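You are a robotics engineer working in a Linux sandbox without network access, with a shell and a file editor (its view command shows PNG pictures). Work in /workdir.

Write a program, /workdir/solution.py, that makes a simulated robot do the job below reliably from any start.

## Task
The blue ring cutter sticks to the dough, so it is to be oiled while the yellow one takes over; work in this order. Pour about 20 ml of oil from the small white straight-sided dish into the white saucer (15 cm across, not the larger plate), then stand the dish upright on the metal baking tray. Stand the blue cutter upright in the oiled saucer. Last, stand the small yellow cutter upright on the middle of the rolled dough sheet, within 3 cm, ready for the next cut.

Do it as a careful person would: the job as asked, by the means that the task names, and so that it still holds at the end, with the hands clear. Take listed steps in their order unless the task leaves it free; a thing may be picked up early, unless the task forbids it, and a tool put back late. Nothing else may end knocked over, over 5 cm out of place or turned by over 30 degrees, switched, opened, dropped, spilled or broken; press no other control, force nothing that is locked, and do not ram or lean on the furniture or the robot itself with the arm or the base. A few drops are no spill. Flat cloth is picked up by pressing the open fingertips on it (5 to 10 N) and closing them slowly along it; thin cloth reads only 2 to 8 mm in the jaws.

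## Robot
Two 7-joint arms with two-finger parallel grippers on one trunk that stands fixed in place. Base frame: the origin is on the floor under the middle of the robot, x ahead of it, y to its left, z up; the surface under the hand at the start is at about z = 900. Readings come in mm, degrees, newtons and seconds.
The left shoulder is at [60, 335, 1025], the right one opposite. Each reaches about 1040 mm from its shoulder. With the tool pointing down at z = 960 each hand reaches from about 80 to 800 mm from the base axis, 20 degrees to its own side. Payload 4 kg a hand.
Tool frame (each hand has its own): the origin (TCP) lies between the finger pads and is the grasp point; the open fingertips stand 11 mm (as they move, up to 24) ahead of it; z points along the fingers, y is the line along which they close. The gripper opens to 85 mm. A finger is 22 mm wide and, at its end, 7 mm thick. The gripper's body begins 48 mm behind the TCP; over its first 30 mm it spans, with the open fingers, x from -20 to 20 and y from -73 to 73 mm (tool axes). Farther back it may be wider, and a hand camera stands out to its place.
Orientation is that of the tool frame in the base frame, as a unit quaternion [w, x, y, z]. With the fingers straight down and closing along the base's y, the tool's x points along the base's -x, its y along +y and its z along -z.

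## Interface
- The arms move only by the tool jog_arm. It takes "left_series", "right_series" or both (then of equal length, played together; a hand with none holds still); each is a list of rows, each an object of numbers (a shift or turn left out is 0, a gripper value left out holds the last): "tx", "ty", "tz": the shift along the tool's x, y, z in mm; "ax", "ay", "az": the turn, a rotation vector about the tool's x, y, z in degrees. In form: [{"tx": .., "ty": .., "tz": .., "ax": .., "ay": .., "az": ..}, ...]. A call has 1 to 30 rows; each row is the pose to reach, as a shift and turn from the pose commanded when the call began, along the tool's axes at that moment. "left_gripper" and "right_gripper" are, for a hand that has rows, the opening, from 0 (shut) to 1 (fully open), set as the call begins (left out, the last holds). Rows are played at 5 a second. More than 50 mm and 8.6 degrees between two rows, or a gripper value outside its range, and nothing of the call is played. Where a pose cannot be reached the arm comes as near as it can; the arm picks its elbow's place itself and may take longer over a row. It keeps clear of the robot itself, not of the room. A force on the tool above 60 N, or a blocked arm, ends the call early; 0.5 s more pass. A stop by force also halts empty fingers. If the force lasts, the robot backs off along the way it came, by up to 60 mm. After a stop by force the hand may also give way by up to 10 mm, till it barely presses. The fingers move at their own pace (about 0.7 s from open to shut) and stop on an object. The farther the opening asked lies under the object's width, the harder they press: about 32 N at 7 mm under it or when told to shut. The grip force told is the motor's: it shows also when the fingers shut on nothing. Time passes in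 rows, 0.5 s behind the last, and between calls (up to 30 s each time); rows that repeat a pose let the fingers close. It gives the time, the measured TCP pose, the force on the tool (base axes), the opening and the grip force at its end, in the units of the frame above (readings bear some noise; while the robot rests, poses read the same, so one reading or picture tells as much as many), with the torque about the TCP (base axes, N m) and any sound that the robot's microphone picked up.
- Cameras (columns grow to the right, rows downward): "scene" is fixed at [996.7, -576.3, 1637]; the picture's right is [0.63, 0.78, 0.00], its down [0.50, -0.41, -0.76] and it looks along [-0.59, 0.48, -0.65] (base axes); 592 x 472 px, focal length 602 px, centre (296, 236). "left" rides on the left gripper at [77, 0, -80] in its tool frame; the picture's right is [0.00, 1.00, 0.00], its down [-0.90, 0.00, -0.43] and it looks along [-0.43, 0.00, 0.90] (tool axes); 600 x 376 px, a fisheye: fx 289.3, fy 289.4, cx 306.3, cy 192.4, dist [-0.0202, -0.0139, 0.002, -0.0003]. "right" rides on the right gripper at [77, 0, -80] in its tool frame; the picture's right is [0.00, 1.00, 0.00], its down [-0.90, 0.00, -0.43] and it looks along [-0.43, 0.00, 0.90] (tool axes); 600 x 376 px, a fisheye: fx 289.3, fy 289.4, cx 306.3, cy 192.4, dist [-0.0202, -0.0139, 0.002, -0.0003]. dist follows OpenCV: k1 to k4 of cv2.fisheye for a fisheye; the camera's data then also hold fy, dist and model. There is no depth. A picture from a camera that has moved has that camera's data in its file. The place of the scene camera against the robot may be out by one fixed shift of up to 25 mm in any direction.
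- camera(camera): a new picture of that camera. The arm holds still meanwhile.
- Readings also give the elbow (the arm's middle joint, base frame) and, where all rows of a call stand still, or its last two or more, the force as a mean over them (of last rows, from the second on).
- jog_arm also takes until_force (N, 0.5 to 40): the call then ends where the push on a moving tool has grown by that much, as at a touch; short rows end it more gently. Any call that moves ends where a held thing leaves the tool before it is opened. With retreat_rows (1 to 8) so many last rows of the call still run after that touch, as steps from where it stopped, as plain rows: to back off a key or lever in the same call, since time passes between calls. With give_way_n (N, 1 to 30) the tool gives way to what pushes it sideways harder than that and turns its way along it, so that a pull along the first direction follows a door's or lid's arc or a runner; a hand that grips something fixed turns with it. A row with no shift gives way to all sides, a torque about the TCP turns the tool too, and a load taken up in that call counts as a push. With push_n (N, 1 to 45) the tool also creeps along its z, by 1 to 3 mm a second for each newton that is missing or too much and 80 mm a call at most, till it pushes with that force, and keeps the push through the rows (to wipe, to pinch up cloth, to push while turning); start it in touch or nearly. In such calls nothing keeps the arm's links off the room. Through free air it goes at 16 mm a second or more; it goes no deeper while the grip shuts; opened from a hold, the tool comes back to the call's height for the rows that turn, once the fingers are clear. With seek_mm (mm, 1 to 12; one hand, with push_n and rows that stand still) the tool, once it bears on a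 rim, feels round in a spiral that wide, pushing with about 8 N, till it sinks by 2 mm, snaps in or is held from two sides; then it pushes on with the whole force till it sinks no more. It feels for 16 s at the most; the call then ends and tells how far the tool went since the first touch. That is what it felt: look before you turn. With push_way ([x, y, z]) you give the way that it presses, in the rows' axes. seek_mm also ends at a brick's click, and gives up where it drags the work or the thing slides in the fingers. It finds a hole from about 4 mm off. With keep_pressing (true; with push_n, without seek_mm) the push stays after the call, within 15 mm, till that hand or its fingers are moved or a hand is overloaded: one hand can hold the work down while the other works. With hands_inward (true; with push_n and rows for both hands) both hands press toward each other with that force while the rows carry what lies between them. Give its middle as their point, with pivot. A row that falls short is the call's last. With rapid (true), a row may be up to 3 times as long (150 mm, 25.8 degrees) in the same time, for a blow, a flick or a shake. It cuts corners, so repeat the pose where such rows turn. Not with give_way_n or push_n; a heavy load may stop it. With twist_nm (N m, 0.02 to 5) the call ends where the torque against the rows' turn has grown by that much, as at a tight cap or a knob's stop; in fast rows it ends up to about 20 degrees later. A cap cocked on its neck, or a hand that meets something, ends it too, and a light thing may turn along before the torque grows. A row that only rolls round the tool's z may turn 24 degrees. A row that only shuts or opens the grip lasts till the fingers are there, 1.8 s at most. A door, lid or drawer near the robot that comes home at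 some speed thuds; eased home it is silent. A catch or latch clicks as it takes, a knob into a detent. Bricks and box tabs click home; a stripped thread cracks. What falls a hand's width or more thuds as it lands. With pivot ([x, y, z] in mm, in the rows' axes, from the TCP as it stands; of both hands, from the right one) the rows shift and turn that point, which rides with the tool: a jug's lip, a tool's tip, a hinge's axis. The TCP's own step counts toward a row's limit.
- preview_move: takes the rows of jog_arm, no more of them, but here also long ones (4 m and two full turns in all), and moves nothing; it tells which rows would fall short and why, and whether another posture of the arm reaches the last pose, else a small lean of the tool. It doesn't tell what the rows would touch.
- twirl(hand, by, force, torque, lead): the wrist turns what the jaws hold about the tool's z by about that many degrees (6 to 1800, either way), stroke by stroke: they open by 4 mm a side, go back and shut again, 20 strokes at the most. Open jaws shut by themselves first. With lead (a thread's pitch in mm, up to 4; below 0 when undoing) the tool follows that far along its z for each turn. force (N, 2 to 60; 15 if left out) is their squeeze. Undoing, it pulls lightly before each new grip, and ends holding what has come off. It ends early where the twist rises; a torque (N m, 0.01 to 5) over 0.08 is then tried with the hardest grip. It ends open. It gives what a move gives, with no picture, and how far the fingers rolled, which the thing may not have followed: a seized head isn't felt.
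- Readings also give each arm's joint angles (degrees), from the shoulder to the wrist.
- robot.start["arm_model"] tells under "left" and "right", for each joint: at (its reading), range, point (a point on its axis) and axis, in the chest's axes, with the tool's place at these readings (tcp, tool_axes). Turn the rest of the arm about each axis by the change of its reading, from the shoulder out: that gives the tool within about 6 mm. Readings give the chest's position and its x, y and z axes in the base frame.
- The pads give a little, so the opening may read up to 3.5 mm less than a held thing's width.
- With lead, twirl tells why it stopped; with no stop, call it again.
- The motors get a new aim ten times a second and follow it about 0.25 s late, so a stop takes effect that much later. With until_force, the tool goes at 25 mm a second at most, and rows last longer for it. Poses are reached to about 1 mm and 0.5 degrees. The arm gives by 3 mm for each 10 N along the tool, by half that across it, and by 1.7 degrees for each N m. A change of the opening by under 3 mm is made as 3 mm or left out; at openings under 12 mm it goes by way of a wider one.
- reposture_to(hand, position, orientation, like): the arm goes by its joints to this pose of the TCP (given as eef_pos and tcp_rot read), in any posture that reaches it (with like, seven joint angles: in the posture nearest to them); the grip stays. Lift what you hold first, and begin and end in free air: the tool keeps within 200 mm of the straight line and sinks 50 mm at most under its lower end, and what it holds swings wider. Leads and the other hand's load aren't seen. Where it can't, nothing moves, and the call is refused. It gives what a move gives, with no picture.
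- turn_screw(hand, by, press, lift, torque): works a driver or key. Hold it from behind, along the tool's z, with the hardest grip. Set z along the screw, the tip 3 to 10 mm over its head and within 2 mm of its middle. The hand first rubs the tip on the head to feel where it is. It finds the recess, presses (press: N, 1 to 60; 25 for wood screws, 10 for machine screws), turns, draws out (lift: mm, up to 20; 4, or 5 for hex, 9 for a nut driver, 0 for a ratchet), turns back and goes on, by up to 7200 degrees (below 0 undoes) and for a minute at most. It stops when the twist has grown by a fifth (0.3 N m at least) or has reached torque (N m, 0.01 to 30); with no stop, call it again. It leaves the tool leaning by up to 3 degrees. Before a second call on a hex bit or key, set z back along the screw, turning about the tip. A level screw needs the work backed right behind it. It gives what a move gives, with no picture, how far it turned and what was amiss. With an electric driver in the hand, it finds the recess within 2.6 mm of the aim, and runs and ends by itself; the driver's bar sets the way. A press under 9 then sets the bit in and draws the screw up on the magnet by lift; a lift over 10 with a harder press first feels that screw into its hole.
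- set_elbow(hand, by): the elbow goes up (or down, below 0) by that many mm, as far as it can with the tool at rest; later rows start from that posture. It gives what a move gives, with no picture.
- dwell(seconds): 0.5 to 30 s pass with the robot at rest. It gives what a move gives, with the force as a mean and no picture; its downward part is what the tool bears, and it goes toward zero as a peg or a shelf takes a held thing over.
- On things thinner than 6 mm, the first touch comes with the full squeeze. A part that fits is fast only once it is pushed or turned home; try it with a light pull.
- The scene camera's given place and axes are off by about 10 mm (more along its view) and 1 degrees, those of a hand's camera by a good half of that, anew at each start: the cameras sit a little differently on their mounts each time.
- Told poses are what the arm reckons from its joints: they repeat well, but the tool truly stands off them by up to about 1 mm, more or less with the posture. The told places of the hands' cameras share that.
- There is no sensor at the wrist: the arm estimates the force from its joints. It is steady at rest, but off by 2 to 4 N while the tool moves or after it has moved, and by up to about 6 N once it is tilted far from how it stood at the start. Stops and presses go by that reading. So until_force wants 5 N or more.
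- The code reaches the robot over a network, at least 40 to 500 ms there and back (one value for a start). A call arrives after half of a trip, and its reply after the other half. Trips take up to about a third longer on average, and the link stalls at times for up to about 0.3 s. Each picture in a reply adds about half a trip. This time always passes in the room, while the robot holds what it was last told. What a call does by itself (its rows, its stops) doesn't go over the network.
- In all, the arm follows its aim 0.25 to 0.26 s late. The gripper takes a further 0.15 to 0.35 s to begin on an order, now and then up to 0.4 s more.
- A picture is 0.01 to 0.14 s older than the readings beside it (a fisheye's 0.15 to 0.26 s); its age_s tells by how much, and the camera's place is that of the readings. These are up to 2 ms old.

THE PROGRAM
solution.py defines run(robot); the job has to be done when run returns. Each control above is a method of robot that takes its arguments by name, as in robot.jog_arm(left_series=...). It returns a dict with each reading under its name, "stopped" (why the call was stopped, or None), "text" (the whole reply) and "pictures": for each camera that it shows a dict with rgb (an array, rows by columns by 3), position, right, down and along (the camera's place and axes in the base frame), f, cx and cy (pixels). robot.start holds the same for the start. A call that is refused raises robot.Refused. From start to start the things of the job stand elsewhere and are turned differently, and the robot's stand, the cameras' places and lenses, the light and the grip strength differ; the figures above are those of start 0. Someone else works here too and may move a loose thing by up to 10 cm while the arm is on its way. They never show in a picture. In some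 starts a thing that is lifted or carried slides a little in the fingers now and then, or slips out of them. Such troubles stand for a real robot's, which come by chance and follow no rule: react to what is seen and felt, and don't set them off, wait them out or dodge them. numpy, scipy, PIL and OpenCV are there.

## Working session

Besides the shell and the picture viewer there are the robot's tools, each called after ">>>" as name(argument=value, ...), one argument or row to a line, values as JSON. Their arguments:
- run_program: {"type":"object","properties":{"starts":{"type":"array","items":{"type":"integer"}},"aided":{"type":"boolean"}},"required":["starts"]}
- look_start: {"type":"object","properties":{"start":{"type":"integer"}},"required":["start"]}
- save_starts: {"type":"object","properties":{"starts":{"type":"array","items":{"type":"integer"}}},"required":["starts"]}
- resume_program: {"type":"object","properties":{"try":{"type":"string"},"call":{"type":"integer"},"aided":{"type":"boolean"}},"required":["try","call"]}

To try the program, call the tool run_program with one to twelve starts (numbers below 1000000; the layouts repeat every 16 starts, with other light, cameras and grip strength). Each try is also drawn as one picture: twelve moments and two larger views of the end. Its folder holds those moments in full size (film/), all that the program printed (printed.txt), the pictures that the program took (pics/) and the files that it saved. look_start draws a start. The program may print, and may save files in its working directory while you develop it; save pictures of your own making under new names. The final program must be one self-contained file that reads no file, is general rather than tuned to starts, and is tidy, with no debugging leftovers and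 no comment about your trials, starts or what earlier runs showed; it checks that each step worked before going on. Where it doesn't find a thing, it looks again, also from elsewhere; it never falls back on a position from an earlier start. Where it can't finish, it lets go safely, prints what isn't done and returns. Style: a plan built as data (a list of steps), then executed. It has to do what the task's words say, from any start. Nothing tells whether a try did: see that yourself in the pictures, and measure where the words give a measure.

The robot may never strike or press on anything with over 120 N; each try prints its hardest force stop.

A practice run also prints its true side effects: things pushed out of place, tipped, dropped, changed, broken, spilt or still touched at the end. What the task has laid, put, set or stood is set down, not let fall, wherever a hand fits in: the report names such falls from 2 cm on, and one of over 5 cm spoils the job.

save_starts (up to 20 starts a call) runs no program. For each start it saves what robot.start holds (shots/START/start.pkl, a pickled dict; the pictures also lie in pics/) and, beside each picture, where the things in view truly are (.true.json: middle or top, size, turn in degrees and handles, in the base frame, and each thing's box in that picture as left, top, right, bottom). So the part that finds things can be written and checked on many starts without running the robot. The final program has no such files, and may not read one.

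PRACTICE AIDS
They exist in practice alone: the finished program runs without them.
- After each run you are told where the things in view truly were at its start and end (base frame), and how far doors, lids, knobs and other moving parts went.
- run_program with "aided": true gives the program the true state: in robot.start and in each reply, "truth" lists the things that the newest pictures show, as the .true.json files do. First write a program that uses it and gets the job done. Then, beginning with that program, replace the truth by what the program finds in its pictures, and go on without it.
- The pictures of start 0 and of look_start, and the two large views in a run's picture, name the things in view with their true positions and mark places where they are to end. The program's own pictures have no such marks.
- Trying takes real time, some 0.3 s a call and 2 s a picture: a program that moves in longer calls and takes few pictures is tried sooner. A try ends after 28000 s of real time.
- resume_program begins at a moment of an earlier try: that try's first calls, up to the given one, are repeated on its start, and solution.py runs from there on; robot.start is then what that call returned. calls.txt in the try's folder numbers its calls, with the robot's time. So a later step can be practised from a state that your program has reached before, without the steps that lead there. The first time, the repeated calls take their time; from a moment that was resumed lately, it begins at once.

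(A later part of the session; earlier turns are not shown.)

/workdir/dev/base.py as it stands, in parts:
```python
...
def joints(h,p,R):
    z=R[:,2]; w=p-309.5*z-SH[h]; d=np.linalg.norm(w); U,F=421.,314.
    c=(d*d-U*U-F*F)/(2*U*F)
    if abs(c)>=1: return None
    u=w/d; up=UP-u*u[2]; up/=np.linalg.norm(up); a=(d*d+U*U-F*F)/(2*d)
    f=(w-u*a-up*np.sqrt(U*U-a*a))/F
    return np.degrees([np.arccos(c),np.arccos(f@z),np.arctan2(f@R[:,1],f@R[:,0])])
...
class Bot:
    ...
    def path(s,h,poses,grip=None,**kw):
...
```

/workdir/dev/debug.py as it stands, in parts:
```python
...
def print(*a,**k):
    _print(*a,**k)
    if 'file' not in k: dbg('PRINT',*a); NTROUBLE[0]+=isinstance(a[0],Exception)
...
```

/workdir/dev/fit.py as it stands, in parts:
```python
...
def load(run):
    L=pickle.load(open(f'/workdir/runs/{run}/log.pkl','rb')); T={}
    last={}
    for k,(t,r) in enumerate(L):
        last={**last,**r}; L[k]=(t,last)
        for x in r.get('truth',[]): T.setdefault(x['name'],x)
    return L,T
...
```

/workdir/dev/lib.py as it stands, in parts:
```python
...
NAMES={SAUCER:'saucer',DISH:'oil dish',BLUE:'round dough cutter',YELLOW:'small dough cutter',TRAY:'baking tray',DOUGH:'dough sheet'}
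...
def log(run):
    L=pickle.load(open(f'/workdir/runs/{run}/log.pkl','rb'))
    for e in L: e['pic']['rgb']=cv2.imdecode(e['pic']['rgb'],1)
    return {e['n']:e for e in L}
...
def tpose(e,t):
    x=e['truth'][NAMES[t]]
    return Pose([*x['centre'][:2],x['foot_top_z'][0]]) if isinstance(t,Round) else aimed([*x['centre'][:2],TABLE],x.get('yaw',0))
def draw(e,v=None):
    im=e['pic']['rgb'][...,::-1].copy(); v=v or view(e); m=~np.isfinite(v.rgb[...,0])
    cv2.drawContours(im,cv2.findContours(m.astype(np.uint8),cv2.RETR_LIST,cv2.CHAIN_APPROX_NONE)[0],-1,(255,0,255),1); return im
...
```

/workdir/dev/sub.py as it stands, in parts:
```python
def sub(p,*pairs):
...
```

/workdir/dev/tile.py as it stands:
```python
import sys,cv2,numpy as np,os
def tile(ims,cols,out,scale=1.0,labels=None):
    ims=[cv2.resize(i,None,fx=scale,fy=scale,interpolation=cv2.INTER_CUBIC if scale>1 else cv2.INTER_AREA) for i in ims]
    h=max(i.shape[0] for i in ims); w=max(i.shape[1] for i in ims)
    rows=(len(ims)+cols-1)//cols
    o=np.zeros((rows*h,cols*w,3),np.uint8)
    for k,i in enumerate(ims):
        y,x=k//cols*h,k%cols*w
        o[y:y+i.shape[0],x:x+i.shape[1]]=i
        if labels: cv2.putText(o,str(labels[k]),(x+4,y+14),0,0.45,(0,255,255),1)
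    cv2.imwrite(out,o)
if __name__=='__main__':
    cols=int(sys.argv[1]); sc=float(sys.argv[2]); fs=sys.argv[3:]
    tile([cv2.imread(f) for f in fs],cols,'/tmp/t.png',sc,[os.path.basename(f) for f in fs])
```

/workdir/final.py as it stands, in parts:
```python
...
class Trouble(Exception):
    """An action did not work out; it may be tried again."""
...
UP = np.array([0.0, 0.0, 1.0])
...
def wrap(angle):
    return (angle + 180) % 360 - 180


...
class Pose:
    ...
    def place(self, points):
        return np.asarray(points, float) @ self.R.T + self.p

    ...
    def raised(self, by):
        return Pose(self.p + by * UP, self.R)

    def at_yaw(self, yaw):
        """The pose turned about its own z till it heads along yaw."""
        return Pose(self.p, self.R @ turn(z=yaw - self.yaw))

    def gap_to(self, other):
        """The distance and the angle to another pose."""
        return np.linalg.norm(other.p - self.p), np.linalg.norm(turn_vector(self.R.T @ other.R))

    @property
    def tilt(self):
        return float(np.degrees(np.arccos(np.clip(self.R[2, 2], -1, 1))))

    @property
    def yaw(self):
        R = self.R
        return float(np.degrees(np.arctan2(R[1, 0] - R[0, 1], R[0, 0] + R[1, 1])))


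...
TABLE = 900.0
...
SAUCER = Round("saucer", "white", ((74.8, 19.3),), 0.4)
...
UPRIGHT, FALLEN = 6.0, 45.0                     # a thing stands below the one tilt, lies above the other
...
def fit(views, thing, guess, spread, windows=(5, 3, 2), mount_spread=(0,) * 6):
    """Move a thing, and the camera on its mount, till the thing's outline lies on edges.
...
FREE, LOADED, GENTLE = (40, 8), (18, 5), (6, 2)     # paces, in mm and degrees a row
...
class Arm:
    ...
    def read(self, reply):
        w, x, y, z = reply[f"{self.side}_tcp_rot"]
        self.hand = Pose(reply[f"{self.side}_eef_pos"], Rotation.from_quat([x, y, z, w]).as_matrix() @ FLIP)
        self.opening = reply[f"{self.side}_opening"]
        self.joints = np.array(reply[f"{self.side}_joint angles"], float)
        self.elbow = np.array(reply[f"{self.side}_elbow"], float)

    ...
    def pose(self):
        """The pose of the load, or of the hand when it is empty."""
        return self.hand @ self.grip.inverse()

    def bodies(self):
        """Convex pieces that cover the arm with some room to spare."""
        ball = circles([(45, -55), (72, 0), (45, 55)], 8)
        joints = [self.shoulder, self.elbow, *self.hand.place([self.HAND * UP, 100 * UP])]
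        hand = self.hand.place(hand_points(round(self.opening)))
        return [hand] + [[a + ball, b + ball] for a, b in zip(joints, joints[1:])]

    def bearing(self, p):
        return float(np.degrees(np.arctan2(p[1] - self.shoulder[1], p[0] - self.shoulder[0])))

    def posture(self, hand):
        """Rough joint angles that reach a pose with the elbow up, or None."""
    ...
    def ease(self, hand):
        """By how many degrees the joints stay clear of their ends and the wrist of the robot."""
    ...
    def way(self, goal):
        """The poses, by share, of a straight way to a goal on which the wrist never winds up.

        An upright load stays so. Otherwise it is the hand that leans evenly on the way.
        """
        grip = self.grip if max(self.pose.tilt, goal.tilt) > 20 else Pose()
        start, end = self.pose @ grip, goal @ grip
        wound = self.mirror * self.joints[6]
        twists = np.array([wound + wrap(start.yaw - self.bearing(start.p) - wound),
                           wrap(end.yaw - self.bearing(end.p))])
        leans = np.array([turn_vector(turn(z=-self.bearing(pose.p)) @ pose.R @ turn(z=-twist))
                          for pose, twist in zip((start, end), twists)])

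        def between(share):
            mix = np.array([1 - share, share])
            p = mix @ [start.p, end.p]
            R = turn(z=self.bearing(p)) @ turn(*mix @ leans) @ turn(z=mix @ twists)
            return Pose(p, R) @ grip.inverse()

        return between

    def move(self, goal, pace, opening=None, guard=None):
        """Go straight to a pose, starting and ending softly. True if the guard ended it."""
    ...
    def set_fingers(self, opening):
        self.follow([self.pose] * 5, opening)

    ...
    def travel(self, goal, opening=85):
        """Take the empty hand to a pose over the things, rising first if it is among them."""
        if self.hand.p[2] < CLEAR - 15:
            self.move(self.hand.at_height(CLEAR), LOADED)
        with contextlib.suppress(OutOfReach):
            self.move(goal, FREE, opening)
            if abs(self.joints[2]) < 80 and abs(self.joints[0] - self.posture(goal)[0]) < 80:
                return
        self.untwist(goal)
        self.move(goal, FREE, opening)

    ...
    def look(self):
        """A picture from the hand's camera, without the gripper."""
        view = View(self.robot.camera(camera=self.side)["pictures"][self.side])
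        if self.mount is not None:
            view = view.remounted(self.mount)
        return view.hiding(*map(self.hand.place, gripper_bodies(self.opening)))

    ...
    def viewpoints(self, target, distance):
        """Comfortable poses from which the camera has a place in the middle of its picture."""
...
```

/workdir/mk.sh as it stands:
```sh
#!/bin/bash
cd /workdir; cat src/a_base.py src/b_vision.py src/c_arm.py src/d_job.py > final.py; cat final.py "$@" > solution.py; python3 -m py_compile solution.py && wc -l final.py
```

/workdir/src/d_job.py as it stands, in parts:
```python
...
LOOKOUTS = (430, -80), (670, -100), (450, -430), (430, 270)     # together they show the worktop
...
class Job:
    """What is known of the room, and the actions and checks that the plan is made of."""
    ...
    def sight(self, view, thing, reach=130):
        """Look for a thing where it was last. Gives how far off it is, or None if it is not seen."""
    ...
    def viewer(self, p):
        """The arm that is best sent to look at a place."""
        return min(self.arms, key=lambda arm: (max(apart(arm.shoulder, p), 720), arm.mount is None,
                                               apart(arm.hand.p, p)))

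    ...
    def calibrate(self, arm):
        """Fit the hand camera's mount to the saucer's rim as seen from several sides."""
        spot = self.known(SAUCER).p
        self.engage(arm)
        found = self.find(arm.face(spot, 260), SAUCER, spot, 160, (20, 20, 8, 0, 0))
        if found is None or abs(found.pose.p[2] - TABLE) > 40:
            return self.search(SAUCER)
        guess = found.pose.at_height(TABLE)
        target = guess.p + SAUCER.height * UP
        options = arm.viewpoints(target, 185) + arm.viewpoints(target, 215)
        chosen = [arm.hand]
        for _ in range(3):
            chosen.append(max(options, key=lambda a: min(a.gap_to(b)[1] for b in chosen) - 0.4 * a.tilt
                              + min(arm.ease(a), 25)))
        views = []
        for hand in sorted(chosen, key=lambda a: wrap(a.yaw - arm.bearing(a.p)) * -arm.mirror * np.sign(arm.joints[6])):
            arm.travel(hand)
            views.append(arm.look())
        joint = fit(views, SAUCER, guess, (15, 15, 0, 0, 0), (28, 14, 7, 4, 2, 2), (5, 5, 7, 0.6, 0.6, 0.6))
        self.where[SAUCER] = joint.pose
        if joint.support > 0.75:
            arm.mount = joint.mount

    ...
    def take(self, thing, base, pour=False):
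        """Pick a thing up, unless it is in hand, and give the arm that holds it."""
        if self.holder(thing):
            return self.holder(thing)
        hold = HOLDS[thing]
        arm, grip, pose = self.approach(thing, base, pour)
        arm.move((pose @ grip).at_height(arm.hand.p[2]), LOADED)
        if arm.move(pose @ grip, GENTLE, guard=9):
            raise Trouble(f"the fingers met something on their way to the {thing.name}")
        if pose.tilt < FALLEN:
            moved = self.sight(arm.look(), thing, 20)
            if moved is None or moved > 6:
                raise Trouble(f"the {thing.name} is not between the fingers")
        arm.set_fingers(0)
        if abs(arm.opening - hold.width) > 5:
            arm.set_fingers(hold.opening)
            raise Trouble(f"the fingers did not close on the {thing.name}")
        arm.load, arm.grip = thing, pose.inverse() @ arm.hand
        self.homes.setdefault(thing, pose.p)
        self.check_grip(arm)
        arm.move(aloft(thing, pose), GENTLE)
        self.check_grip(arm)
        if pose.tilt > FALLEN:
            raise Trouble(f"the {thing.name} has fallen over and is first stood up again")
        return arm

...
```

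```bash
cd /workdir; f(){ cat runs/021_start$1/debug.txt | cut -c1-200; }; echo 67; f 67 | grep -B8 -A8 "met something"; echo 69; f 69 | grep -B6 -A8 "not between"; echo 72; f 72 | sed -n '/choose blue/,$p' | grep -v "scene NONE"; grep -h "SOUND\|SEARCHED\|UNTWIST\|ELBOW" runs/021*/debug.txt | cut -c1-140
```

```text
67
 214.3 p36 find saucer hand [ 432. -464.  900.] sup 0.99 seen 1.00 err [-1.6 -0.1 -0.2] tilt 1.2/0
 214.3 p36 find blue cutter hand [ 432. -464.  905.] sup 1.00 seen 1.01 err [-1.9 -0.6 -1.4] tilt 0.8/0
 214.3 p36 PRINT the blue cutter stands 0 mm from the saucer's middle, tilted by 1 degrees
 214.3 p37 choose yellow cutter right lean 30 yaw-b -40
 219.9 p38 find dough sheet hand [ 841. -260.  900.] sup 0.94 seen 1.00 err [1.6 5.6]
 219.9 p38 choose yellow cutter right lean 30 yaw-b -40
 224.0 p39 find yellow cutter hand [ 584. -492.  900.] sup 1.00 seen 0.98 err [-1.2 -0.8  0.2] tilt 0.1/0
 230.6 p39    stop: stopped in row 15 (right hand): the force on the tool changed by as much as was asked; the commanded pose now  [[0.7, 0.7, 0.0]]
 230.6 p39 PRINT the fingers met something on their way to the yellow cutter
 233.2 p40 choose yellow cutter right lean 30 yaw-b -40
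 238.0 p41 find dough sheet hand [ 841. -261.  900.] sup 0.96 seen 1.00 err [1.5 4.9]
 238.0 p41 choose yellow cutter right lean 30 yaw-b -40
 242.5 p42 find yellow cutter hand [ 535. -538.  900.] sup 1.00 seen 0.97 err [-1.6 -0.9 -0. ] tilt 0.5/0
 249.7 p43 find yellow cutter hand [ 536. -538.  900.] sup 1.00 seen 0.96 err [-0.8 -1.1  0.3] tilt 0.7/0
 252.8 p43 fingers 0 -> 46.0 z 928.7 q [-19.  26. -13. 107.  50.  41. -92.]
 252.8 p44 inhand yellow cutter sup 1.00 seen 0.68 d [ 0.6 -1.7  0.4] [0.3 0.9] err [-0.7 -1.3  0.4] tilt 1.0/0
 256.2 p45 inhand yellow cutter sup 1.00 seen 0.67 d [ 0.3 -1.4  0.3] [0.4 1.4] err [-0.7 -1.4 -0.2] tilt 1.5/0
69
 203.1 p40 choose yellow cutter right lean 10 yaw-b 40
 207.5 p41 find dough sheet hand [ 745. -161.  900.] sup 0.93 seen 1.00 err [5.7 4.7]
 210.1 p42 find dough sheet hand [ 745. -162.  900.] sup 0.91 seen 1.00 err [5.6 4.1]
 210.1 p42 choose yellow cutter right lean 20 yaw-b 70
 213.8 p43 find yellow cutter hand [ 458. -392.  901.] sup 1.00 seen 0.96 err [1.3 1.4 0.7] tilt 0.8/0
 220.5 p44 find yellow cutter hand NONE
 220.5 p44 PRINT the yellow cutter is not between the fingers
 224.5 p45 choose yellow cutter right lean 20 yaw-b 70
 229.0 p46 find dough sheet hand [ 745. -162.  900.] sup 0.93 seen 1.00 err [5.5 3.7]
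 229.0 p46 choose yellow cutter right lean 20 yaw-b 70
 232.6 p47 find yellow cutter hand [ 468. -324.  901.] sup 1.00 seen 0.96 err [1.  1.5 0.7] tilt 0.9/0
 239.2 p48 find yellow cutter hand [ 468. -323.  900.] sup 1.00 seen 0.94 err [1.1 2.1 0.2] tilt 0.8/0
 242.1 p48 fingers 0 -> 46.0 z 929.2 q [-56.  34. -61. 108.  14.  48.  64.]
 242.1 p49 inhand yellow cutter sup 1.00 seen 0.66 d [ 0.7 -0.9  0.2] [-0.1  1.3] err [1.2 1.9 0.2] tilt 1.3/0
 245.2 p50 inhand yellow cutter sup 1.00 seen 0.66 d [ 0.7 -0.7  0.4] [-0.3  1.4] err [0.7 2.1 0.7] tilt 1.5/0
72
 188.7 p33 choose blue cutter right lean 10 yaw-b 0
 194.7 p34 find blue cutter hand [ 704. -183.  908.] sup 1.00 seen 0.91 err [ 2.5 -1.4 -0. ] tilt 0.1/0
 201.0 p35 find blue cutter hand [ 705. -183.  908.] sup 0.96 seen 0.89 err [ 3.4 -1.5  0.2] tilt 0.5/0
 203.6 p35 fingers 0 -> 60.7 z 936.2 q [  8.  46. -11.  58.  10.  66.  -7.]
 203.6 p36 inhand blue cutter sup 0.98 seen 0.69 d [ 1.  -0.3  3.2] [ 5.6 -0.6] err [ 2.7 -1.2  0.2] tilt 5.7/6
 206.1 p37 inhand blue cutter sup 1.00 seen 0.69 d [-0.1  0.3  0.1] [ 0.6 -0.1] err [ 3.3 -1.7 -0.2] tilt 0.8/1
 211.0 p37 carried to [ 433. -249.  906.] yaw-b -30 ease 24 q [ 20.  13.  -1. 111.  13.  53. -46.]
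 211.0 p38 inhand blue cutter sup 1.00 seen 0.68 d [1.  0.4 0.7] [ 0.1 -0.9] err [ 3.1 -2.6  0.4] tilt 0.9/1
 211.0 p38 find saucer hand [ 432. -251.  900.] sup 1.00 seen 0.61 err [ 1.3 -2.   0.4] tilt 0.2/0
 213.3 p39 inhand blue cutter sup 1.00 seen 0.67 d [1.3 0.2 0.9] [-0.1 -1. ] err [ 2.6 -2.4  0.2] tilt 0.9/0
 215.8 p40 inhand blue cutter sup 1.00 seen 0.68 d [0.9 0.4 0.7] [-0.4 -1. ] err [ 3.  -1.8  0.5] tilt 1.0/0
 218.8 p40    stop: stopped in row 11 (right hand): the force on the tool changed by as much as was asked; the commanded pose now  [[1.4, -0.6, 1.3]]
 218.8 p41 inhand blue cutter sup 1.00 seen 0.68 d [ 0.1 -0.1  0.4] [-0.2  1.2] err [ 2.8 -2.6  0.2] tilt 1.4/0
 221.3 p41 fingers 83 -> 83.6 z 930.7 q [ 20.  15.  -1. 113.  14.  48. -47.]
 226.5 p42 find saucer hand [ 433. -249.  900.] sup 1.00 seen 1.00 err [ 2.2 -1.8 -0. ] tilt 2.8/0
 226.5 p42 find blue cutter hand [ 433. -247.  904.] sup 1.00 seen 1.02 err [ 0.9 -1.9 -1.7] tilt 0.2/0
 226.5 p42 PRINT the blue cutter stands 2 mm from the saucer's middle, tilted by 0 degrees
 226.5 p43 choose yellow cutter right lean 20 yaw-b 0
 231.6 p44 find dough sheet hand [ 795. -214.  900.] sup 0.91 seen 1.00 err [5.8 2.5]
 231.6 p44 choose yellow cutter right lean 20 yaw-b 0
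 235.8 p45 find yellow cutter hand [ 499. -611.  902.] sup 1.00 seen 0.90 err [ 2.  -2.7  1.7] tilt 0.5/0
 235.8 p45 choose yellow cutter right lean 20 yaw-b 20
 238.4 p46 find yellow cutter hand [ 499. -610.  901.] sup 1.00 seen 0.95 err [ 1.7 -2.   0.8] tilt 0.3/0
 244.8 p47 find yellow cutter hand [ 499. -610.  901.] sup 1.00 seen 0.90 err [ 2.5 -2.5  0.8] tilt 0.6/0
 247.6 p47 fingers 0 -> 46.4 z 929.2 q [-42.  24.  -6. 104. -11.  35.  33.]
 247.6 p48 inhand yellow cutter sup 1.00 seen 0.65 d [ 0.8 -1.1  0.9] [0.3 0.8] err [ 2.3 -2.3  0.8] tilt 0.8/0
 250.6 p49 inhand yellow cutter sup 1.00 seen 0.65 d [ 0.7 -1.   0.7] [0.4 1. ] err [ 2.5 -2.3  0.3] tilt 1.1/0
 259.5 p49 carried to [ 795. -214.  908.] yaw-b 0 ease 33 q [ 7. 50. -5. 48.  4. 62. -2.]
 259.5 p50 inhand yellow cutter sup 0.99 seen 0.68 d [ 0.2 -1.3  0.6] [-0.7  2.1] err [ 3.  -1.5  0.5] tilt 2.2/0
 261.6 p51 inhand yellow cutter sup 0.98 seen 0.68 d [ 0.  -1.2  0.4] [-0.   2.2] err [ 3.3 -1.6  0.4] tilt 2.2/0
 264.2 p52 inhand yellow cutter sup 0.98 seen 0.69 d [ 0.3 -1.2  0.4] [-0.5  1.9] err [ 2.8 -1.1  0.5] tilt 2.0/0
 266.7 p53 inhand yellow cutter sup 0.97 seen 0.67 d [ 0.  -1.4  0.8] [-0.5  2. ] err [ 2.7 -1.3  0.8] tilt 2.1/0
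 269.4 p53 fingers 70 -> 70.4 z 938.7 q [ 7. 51. -4. 50.  4. 59. -2.]
 274.2 p54 find dough sheet hand [ 795. -213.  900.] sup 0.92 seen 1.00 err [5.5 2.6]
 274.2 p54 find yellow cutter hand [ 793. -215.  910.] sup 1.00 seen 1.00 err [ 0.5 -1.6  1.7] tilt 0.6/0
 274.2 p54 PRINT the yellow cutter stands 2 mm from the dough sheet's middle, tilted by 1 degrees
 283.6 p56 find dough sheet hand [ 795. -213.  900.] sup 0.92 seen 1.00 err [5.7 2.6]
 283.6 p56 find yellow cutter hand [ 793. -215.  910.] sup 1.00 seen 1.01 err [ 0.5 -1.7  1.6] tilt 0.5/0
 283.6 p56 PRINT the yellow cutter stands 2 mm from the dough sheet's middle, tilted by 1 degrees
 288.0 p56 real 1143 s
  20.0 p0 UNTWIST right [-38.  16.   1.  72.   0.  92.  91.]
  24.2 p1    ELBOW {'hand': 'right', 'by': 65.93373607087256} [ 53.  18.  41.  74. -12.  93.  57.] [ 144. -230. 1425.] clock: 24.2 left_eef_
  26.8 p1 UNTWIST right [25. 16. -1. 72.  0. 92. 45.]
  19.2 p0 UNTWIST right [-37.  16.   3.  72.  -1.  92.  91.]
 220.7 p38 UNTWIST right [  22.   16.    1.   72.   -0.   92. -128.]
```

```bash
cd /workdir && ls runs/021_start67 runs/021_start67/film; ls runs/021_start67/pics | wc -l; grep -n "" runs/021_start67/calls.txt | sed -n 88,104p | cut -c1-160; python3 - <<'EOF'
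import sys; sys.path.insert(0,'/workdir/dev')
from lib import *
ims=[];labs=[]
for r,ns in (('021_start67',(39,42)),('021_start69',(43,44,47))):
    L=log(r)
    for n in ns:
        e=L[n]; ims.append(draw(e)); labs.append(f'{r} {n}'); x=e['truth']['small dough cutter']; print(r,n,e['clock'],x['centre'],x.get('yaw'),np.round(e['arm']['hand'][0]),np.round(e['arm']['hand'][1][:,1],2))
tile(ims,3,'/tmp/t.png',0.8,labs)
EOF
```

```text
runs/021_start67:
calls.txt
debug.txt
film
film.png
log.pkl
pics
printed.txt
solution.py

runs/021_start67/film:
00_0s.png
01_16s.png
02_41s.png
03_60s.png
04_85s.png
05_103s.png
06_127s.png
07_156s.png
08_184s.png
09_231s.png
10_263s.png
11_285s.png
108
88:88 214.3 s jog_arm
89:89 214.6 s camera
90:90 215.2 s camera
91:91 219.9 s jog_arm
92:92 220.1 s camera
93:93 224.0 s jog_arm
94:94 224.2 s camera
95:95 226.5 s jog_arm
96:96 230.6 s jog_arm
97:97 233.2 s jog_arm
98:98 233.4 s camera
99:99 238.0 s jog_arm
100:100 238.2 s camera
101:101 242.5 s jog_arm
102:102 242.8 s camera
103:103 245.0 s jog_arm
104:104 249.7 s jog_arm
021_start67 39 224.0 [585.0, -491.0, 917.0] 105.0 [ 580. -485. 1006.] [ 0.84  0.55 -0.  ]
021_start67 42 242.5 [537.0, -537.0, 917.0] 106.0 [ 534. -532. 1006.] [0.89 0.45 0.  ]
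021_start69 43 213.8 [457.0, -393.0, 917.0] -97.0 [ 454. -394. 1005.] [-0.88  0.48  0.  ]
021_start69 44 220.5 [467.0, -325.0, 917.0] -98.0 [ 456. -396.  930.] [-0.88  0.47 -0.01]
021_start69 47 232.6 [467.0, -325.0, 917.0] -98.0 [ 465. -327. 1004.] [-0.95  0.32 -0.  ]
```

View /tmp/t.png

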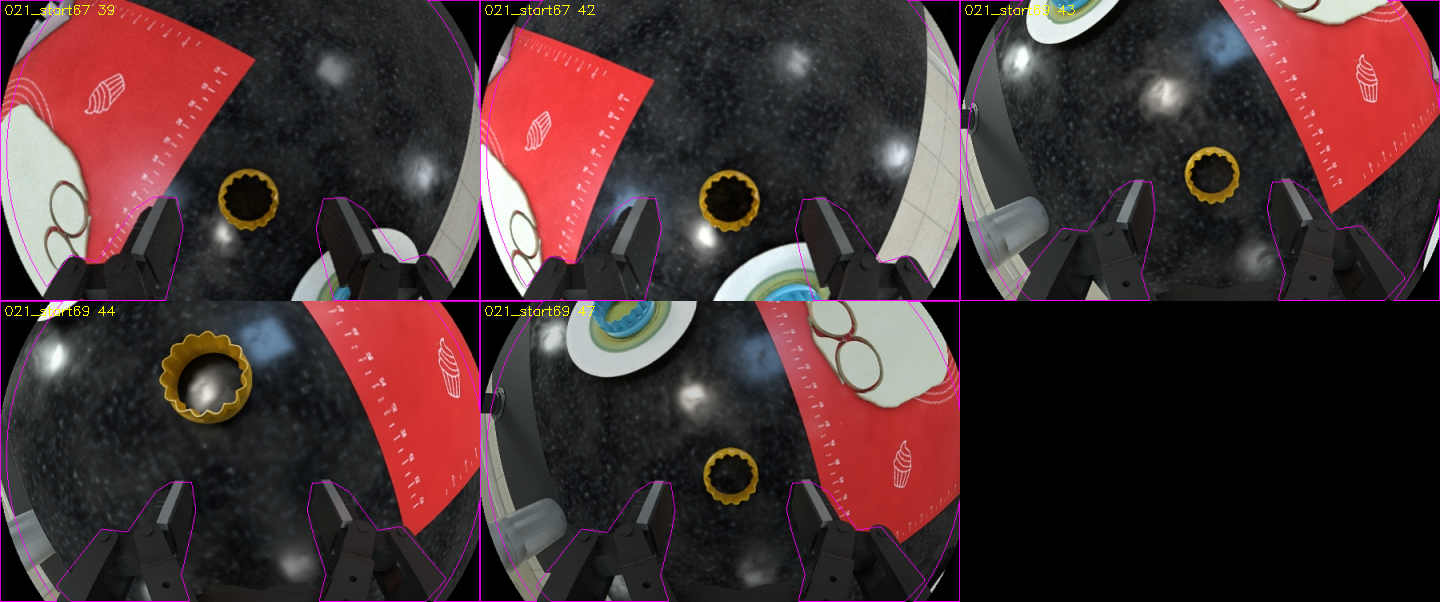

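```bash
cd /workdir && cat > /tmp/e5.py <<'EOF'
import sys; sys.path.insert(0,'dev')
from sub import sub
sub('src/d_job.py',
 (('''        if arm.move(pose @ grip, GENTLE, guard=9):''','        arm.set_fingers(0)'),
'''        for height in (30, 0):
            if arm.move((pose @ grip).raised(height), GENTLE, guard=9):
                raise Trouble(f"the fingers met something on their way to the {thing.name}")
            if pose.tilt < FALLEN:
                moved = self.sight(arm.look(), thing, 20)
                if moved is None or moved > 6:
                    raise Trouble(f"the {thing.name} is not between the fingers")
'''),
 (('''        options = arm.viewpoints(target, 185)''','        self.where[SAUCER] = joint.pose'),
'''        options = [arm.hand, *arm.viewpoints(target, 185), *arm.viewpoints(target, 215)]
        chosen = [arm.hand]
        for _ in range(3):
            chosen.append(max(options, key=lambda a: min(a.gap_to(b)[1] for b in chosen)
                              - 0.4 * a.tilt + min(arm.ease(a), 25)))
        chosen.sort(key=lambda a: wrap(a.yaw - arm.bearing(a.p)), reverse=bool(arm.twist > 0))
        views = []
        for hand in chosen:
            arm.travel(hand)
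            views.append(arm.look())
        joint = fit(views, SAUCER, guess, spread=(15, 15, 0, 0, 0), windows=(28, 14, 7, 4, 2, 2),
                    mount_spread=(5, 5, 7, 0.6, 0.6, 0.6))
'''))
sub('src/c_arm.py',
 ('''    def bodies(self):''','''    @property
    def twist(self):
        """How far the wrist is wound, counterclockwise from above."""
        return self.mirror * self.joints[6]

    def bodies(self):'''),
 ('''        wound = self.mirror * self.joints[6]
        twists = np.array([wound + wrap(start.yaw - self.bearing(start.p) - wound),''',
  '''        twists = np.array([self.twist + wrap(start.yaw - self.bearing(start.p) - self.twist),'''),
 ('''            if abs(self.joints[2]) < 80 and abs(self.joints[0] - self.posture(goal)[0]) < 80:
                return
''','''            swing = self.joints[0] - self.mirror * self.bearing(goal.place(self.HAND * UP))
            if abs(swing) < 80 and abs(self.joints[2]) < 80:
                return
'''))
EOF
python3 /tmp/e5.py; cat > dev/t_views.py <<'EOF'
import sys,json; sys.path.insert(0,'/workdir/dev')
from lib import *
for s in range(16):
    class R: start=pickle.load(open(f'/workdir/shots/{s}/start.pkl','rb'))
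    job=Job(R()); T={}
    for x in json.load(open(f'/workdir/shots/{s}/pics/000_scene.true.json'))['things']: T.setdefault(x['name'],x)
    W={t:tpose({'truth':T},t) for t in NAMES}
    print(s,[(a.side,[len(a.viewpoints(W[SAUCER].p+19*UP,d)) for d in (185,215,260)]) for a in job.arms],'viewer',{t.name[:4]:(job.viewer(p.p).side[0],len(job.viewer(p.p).viewpoints(p.p,300))) for t,p in W.items()})
print([(p,job.viewer(p).side,len(job.viewer(p).viewpoints(np.array([*p,TABLE]),300))) for p in LOOKOUTS])
EOF
python3 dev/t_views.py; ./mk.sh; awk 'length>100' final.py | wc -l;  awk 'length>105 {print FNR": "length}' final.py | wc -l; python3 -m pyflakes final.py 2>&1 | head
```

```text
0 [('left', [97, 104, 99]), ('right', [115, 127, 129])] viewer {'sauc': ('r', 111), 'oil ': ('l', 97), 'blue': ('r', 72), 'yell': ('r', 94), 'baki': ('l', 104), 'doug': ('r', 56)}
1 [('left', [78, 92, 96]), ('right', [99, 125, 127])] viewer {'sauc': ('r', 116), 'oil ': ('l', 112), 'blue': ('r', 62), 'yell': ('r', 119), 'baki': ('l', 120), 'doug': ('r', 37)}
2 [('left', [87, 90, 86]), ('right', [100, 113, 102])] viewer {'sauc': ('r', 84), 'oil ': ('l', 75), 'blue': ('r', 103), 'yell': ('r', 95), 'baki': ('l', 88), 'doug': ('r', 82)}
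3 [('left', [0, 7, 12]), ('right', [116, 135, 114])] viewer {'sauc': ('r', 104), 'oil ': ('l', 73), 'blue': ('r', 70), 'yell': ('r', 115), 'baki': ('l', 118), 'doug': ('r', 47)}
4 [('left', [92, 98, 92]), ('right', [106, 119, 104])] viewer {'sauc': ('r', 90), 'oil ': ('l', 113), 'blue': ('r', 88), 'yell': ('r', 115), 'baki': ('l', 98), 'doug': ('r', 66)}
5 [('left', [92, 98, 89]), ('right', [119, 135, 114])] viewer {'sauc': ('r', 103), 'oil ': ('l', 106), 'blue': ('r', 89), 'yell': ('r', 108), 'baki': ('l', 91), 'doug': ('r', 70)}
6 [('left', [90, 99, 95]), ('right', [109, 123, 127])] viewer {'sauc': ('r', 119), 'oil ': ('l', 112), 'blue': ('r', 72), 'yell': ('r', 95), 'baki': ('l', 104), 'doug': ('r', 56)}
7 [('left', [82, 92, 92]), ('right', [119, 133, 127])] viewer {'sauc': ('r', 113), 'oil ': ('l', 106), 'blue': ('r', 89), 'yell': ('r', 113), 'baki': ('l', 91), 'doug': ('r', 70)}
8 [('left', [52, 53, 58]), ('right', [106, 126, 113])] viewer {'sauc': ('r', 103), 'oil ': ('l', 104), 'blue': ('r', 84), 'yell': ('r', 118), 'baki': ('l', 96), 'doug': ('r', 64)}
9 [('left', [90, 100, 91]), ('right', [119, 133, 125])] viewer {'sauc': ('r', 111), 'oil ': ('l', 111), 'blue': ('r', 56), 'yell': ('r', 115), 'baki': ('l', 120), 'doug': ('r', 31)}
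10 [('left', [47, 55, 52]), ('right', [83, 100, 99])] viewer {'sauc': ('r', 90), 'oil ': ('l', 87), 'blue': ('r', 88), 'yell': ('r', 110), 'baki': ('l', 94), 'doug': ('r', 66)}
11 [('left', [80, 94, 97]), ('right', [107, 123, 128])] viewer {'sauc': ('r', 122), 'oil ': ('l', 108), 'blue': ('r', 62), 'yell': ('r', 103), 'baki': ('l', 120), 'doug': ('r', 37)}
12 [('left', [99, 106, 98]), ('right', [119, 132, 120])] viewer {'sauc': ('r', 109), 'oil ': ('l', 112), 'blue': ('r', 62), 'yell': ('r', 107), 'baki': ('l', 120), 'doug': ('r', 37)}
13 [('left', [31, 42, 49]), ('right', [101, 123, 124])] viewer {'sauc': ('r', 118), 'oil ': ('l', 95), 'blue': ('r', 70), 'yell': ('r', 92), 'baki': ('l', 122), 'doug': ('r', 43)}
14 [('left', [39, 44, 51]), ('right', [113, 125, 133])] viewer {'sauc': ('r', 120), 'oil ': ('l', 100), 'blue': ('r', 70), 'yell': ('r', 106), 'baki': ('l', 116), 'doug': ('r', 43)}
15 [('left', [62, 70, 70]), ('right', [119, 131, 132])] viewer {'sauc': ('r', 116), 'oil ': ('l', 101), 'blue': ('r', 84), 'yell': ('r', 94), 'baki': ('l', 109), 'doug': ('r', 64)}
[((430, -80), 'left', 97), ((670, -100), 'right', 84), ((450, -430), 'right', 108), ((430, 270), 'left', 101)]
1467 final.py
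16
5
python3.13: No module named pyflakes
```

```bash
cd /workdir && for f in src/*.py; do awk -v f=$f 'length>100 {print f":"FNR": "$0}' $f; done; python3 - <<'EOF'
import ast,re
s=open('/workdir/final.py').read(); t=ast.parse(s)
names=set()
for n in ast.walk(t):
    if isinstance(n,(ast.FunctionDef,ast.ClassDef)): names.add(n.name)
for n in t.body:
    if isinstance(n,ast.Assign):
        for x in ast.walk(n.targets[0]):
            if isinstance(x,ast.Name): names.add(x.id)
    if isinstance(n,(ast.Import,ast.ImportFrom)):
        for a in n.names: names.add(a.asname or a.name)
print([n for n in names if len(re.findall(r'\b'+re.escape(n)+r'\b',s))<2])
EOF
```

```text
src/a_base.py:166: UPRIGHT, FALLEN = 6.0, 45.0                     # a thing stands below the one tilt, lies above the other
src/b_vision.py:161:                                                      (rates * weight) @ miss + x[free] / scale[free])
src/b_vision.py:245:                for spot in likely_spots(view, thing, near, reach, z + 10) for yaw in range(0, 360, 60)]
src/b_vision.py:276:         return (1 + (shape != shown).sum()) / (1 + shown.sum()) + numbers ** 2 @ (0, 0, 5e-4, 0, 5e-5)
src/c_arm.py:47:         self.hand = Pose(reply[f"{self.side}_eef_pos"], Rotation.from_quat([x, y, z, w]).as_matrix() @ FLIP)
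src/c_arm.py:101:         return {f"{self.side}_series": [dict(zip(("tx", "ty", "tz", "ax", "ay", "az"), row)) for row in rows]}
src/c_arm.py:169:         sag = 0 if q is None else self.shoulder[2] + self.UPPER * np.cos(np.radians(q[1])) - self.elbow[2]
src/c_arm.py:209:                                           orientation=[w, x, y, z], like=self.posture(station).tolist()))
src/c_arm.py:229:         for yaw, lean, roll in itertools.product(range(-140, 141, 20), (-10, 5, 20, 35, 50), (-20, 0, 20)):
src/d_job.py:54:     return sorted(options, key=lambda option: 0.02 * abs(wrap(option[1] - arm.pose.yaw)) - option[0])
src/d_job.py:142:             found = self.find(view if rough else view.remounted(self.scene_mount), thing, near, reach,
src/d_job.py:148:         """Look for a thing where it was last. Gives how far off it is, or None if it is not seen."""
src/d_job.py:271:         merit, yaw = ranked_yaws(arm, grip, lambda yaw: [pose.at_yaw(yaw).raised(by) for by in (0, 70)],
src/d_job.py:330:             if any(apart(spot, p) < other.radius + thing.radius + 5 for other, p in self.neighbours(thing)):
src/d_job.py:566:         self.set_down(arm, self.bring_over(arm, base, lambda: self.berth(arm, thing, arm.grip, base)))
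src/d_job.py:608:     Step("stand the yellow cutter on the middle of the dough", Job.stand, Job.stands, (YELLOW, DOUGH)),
['__matmul__']
```

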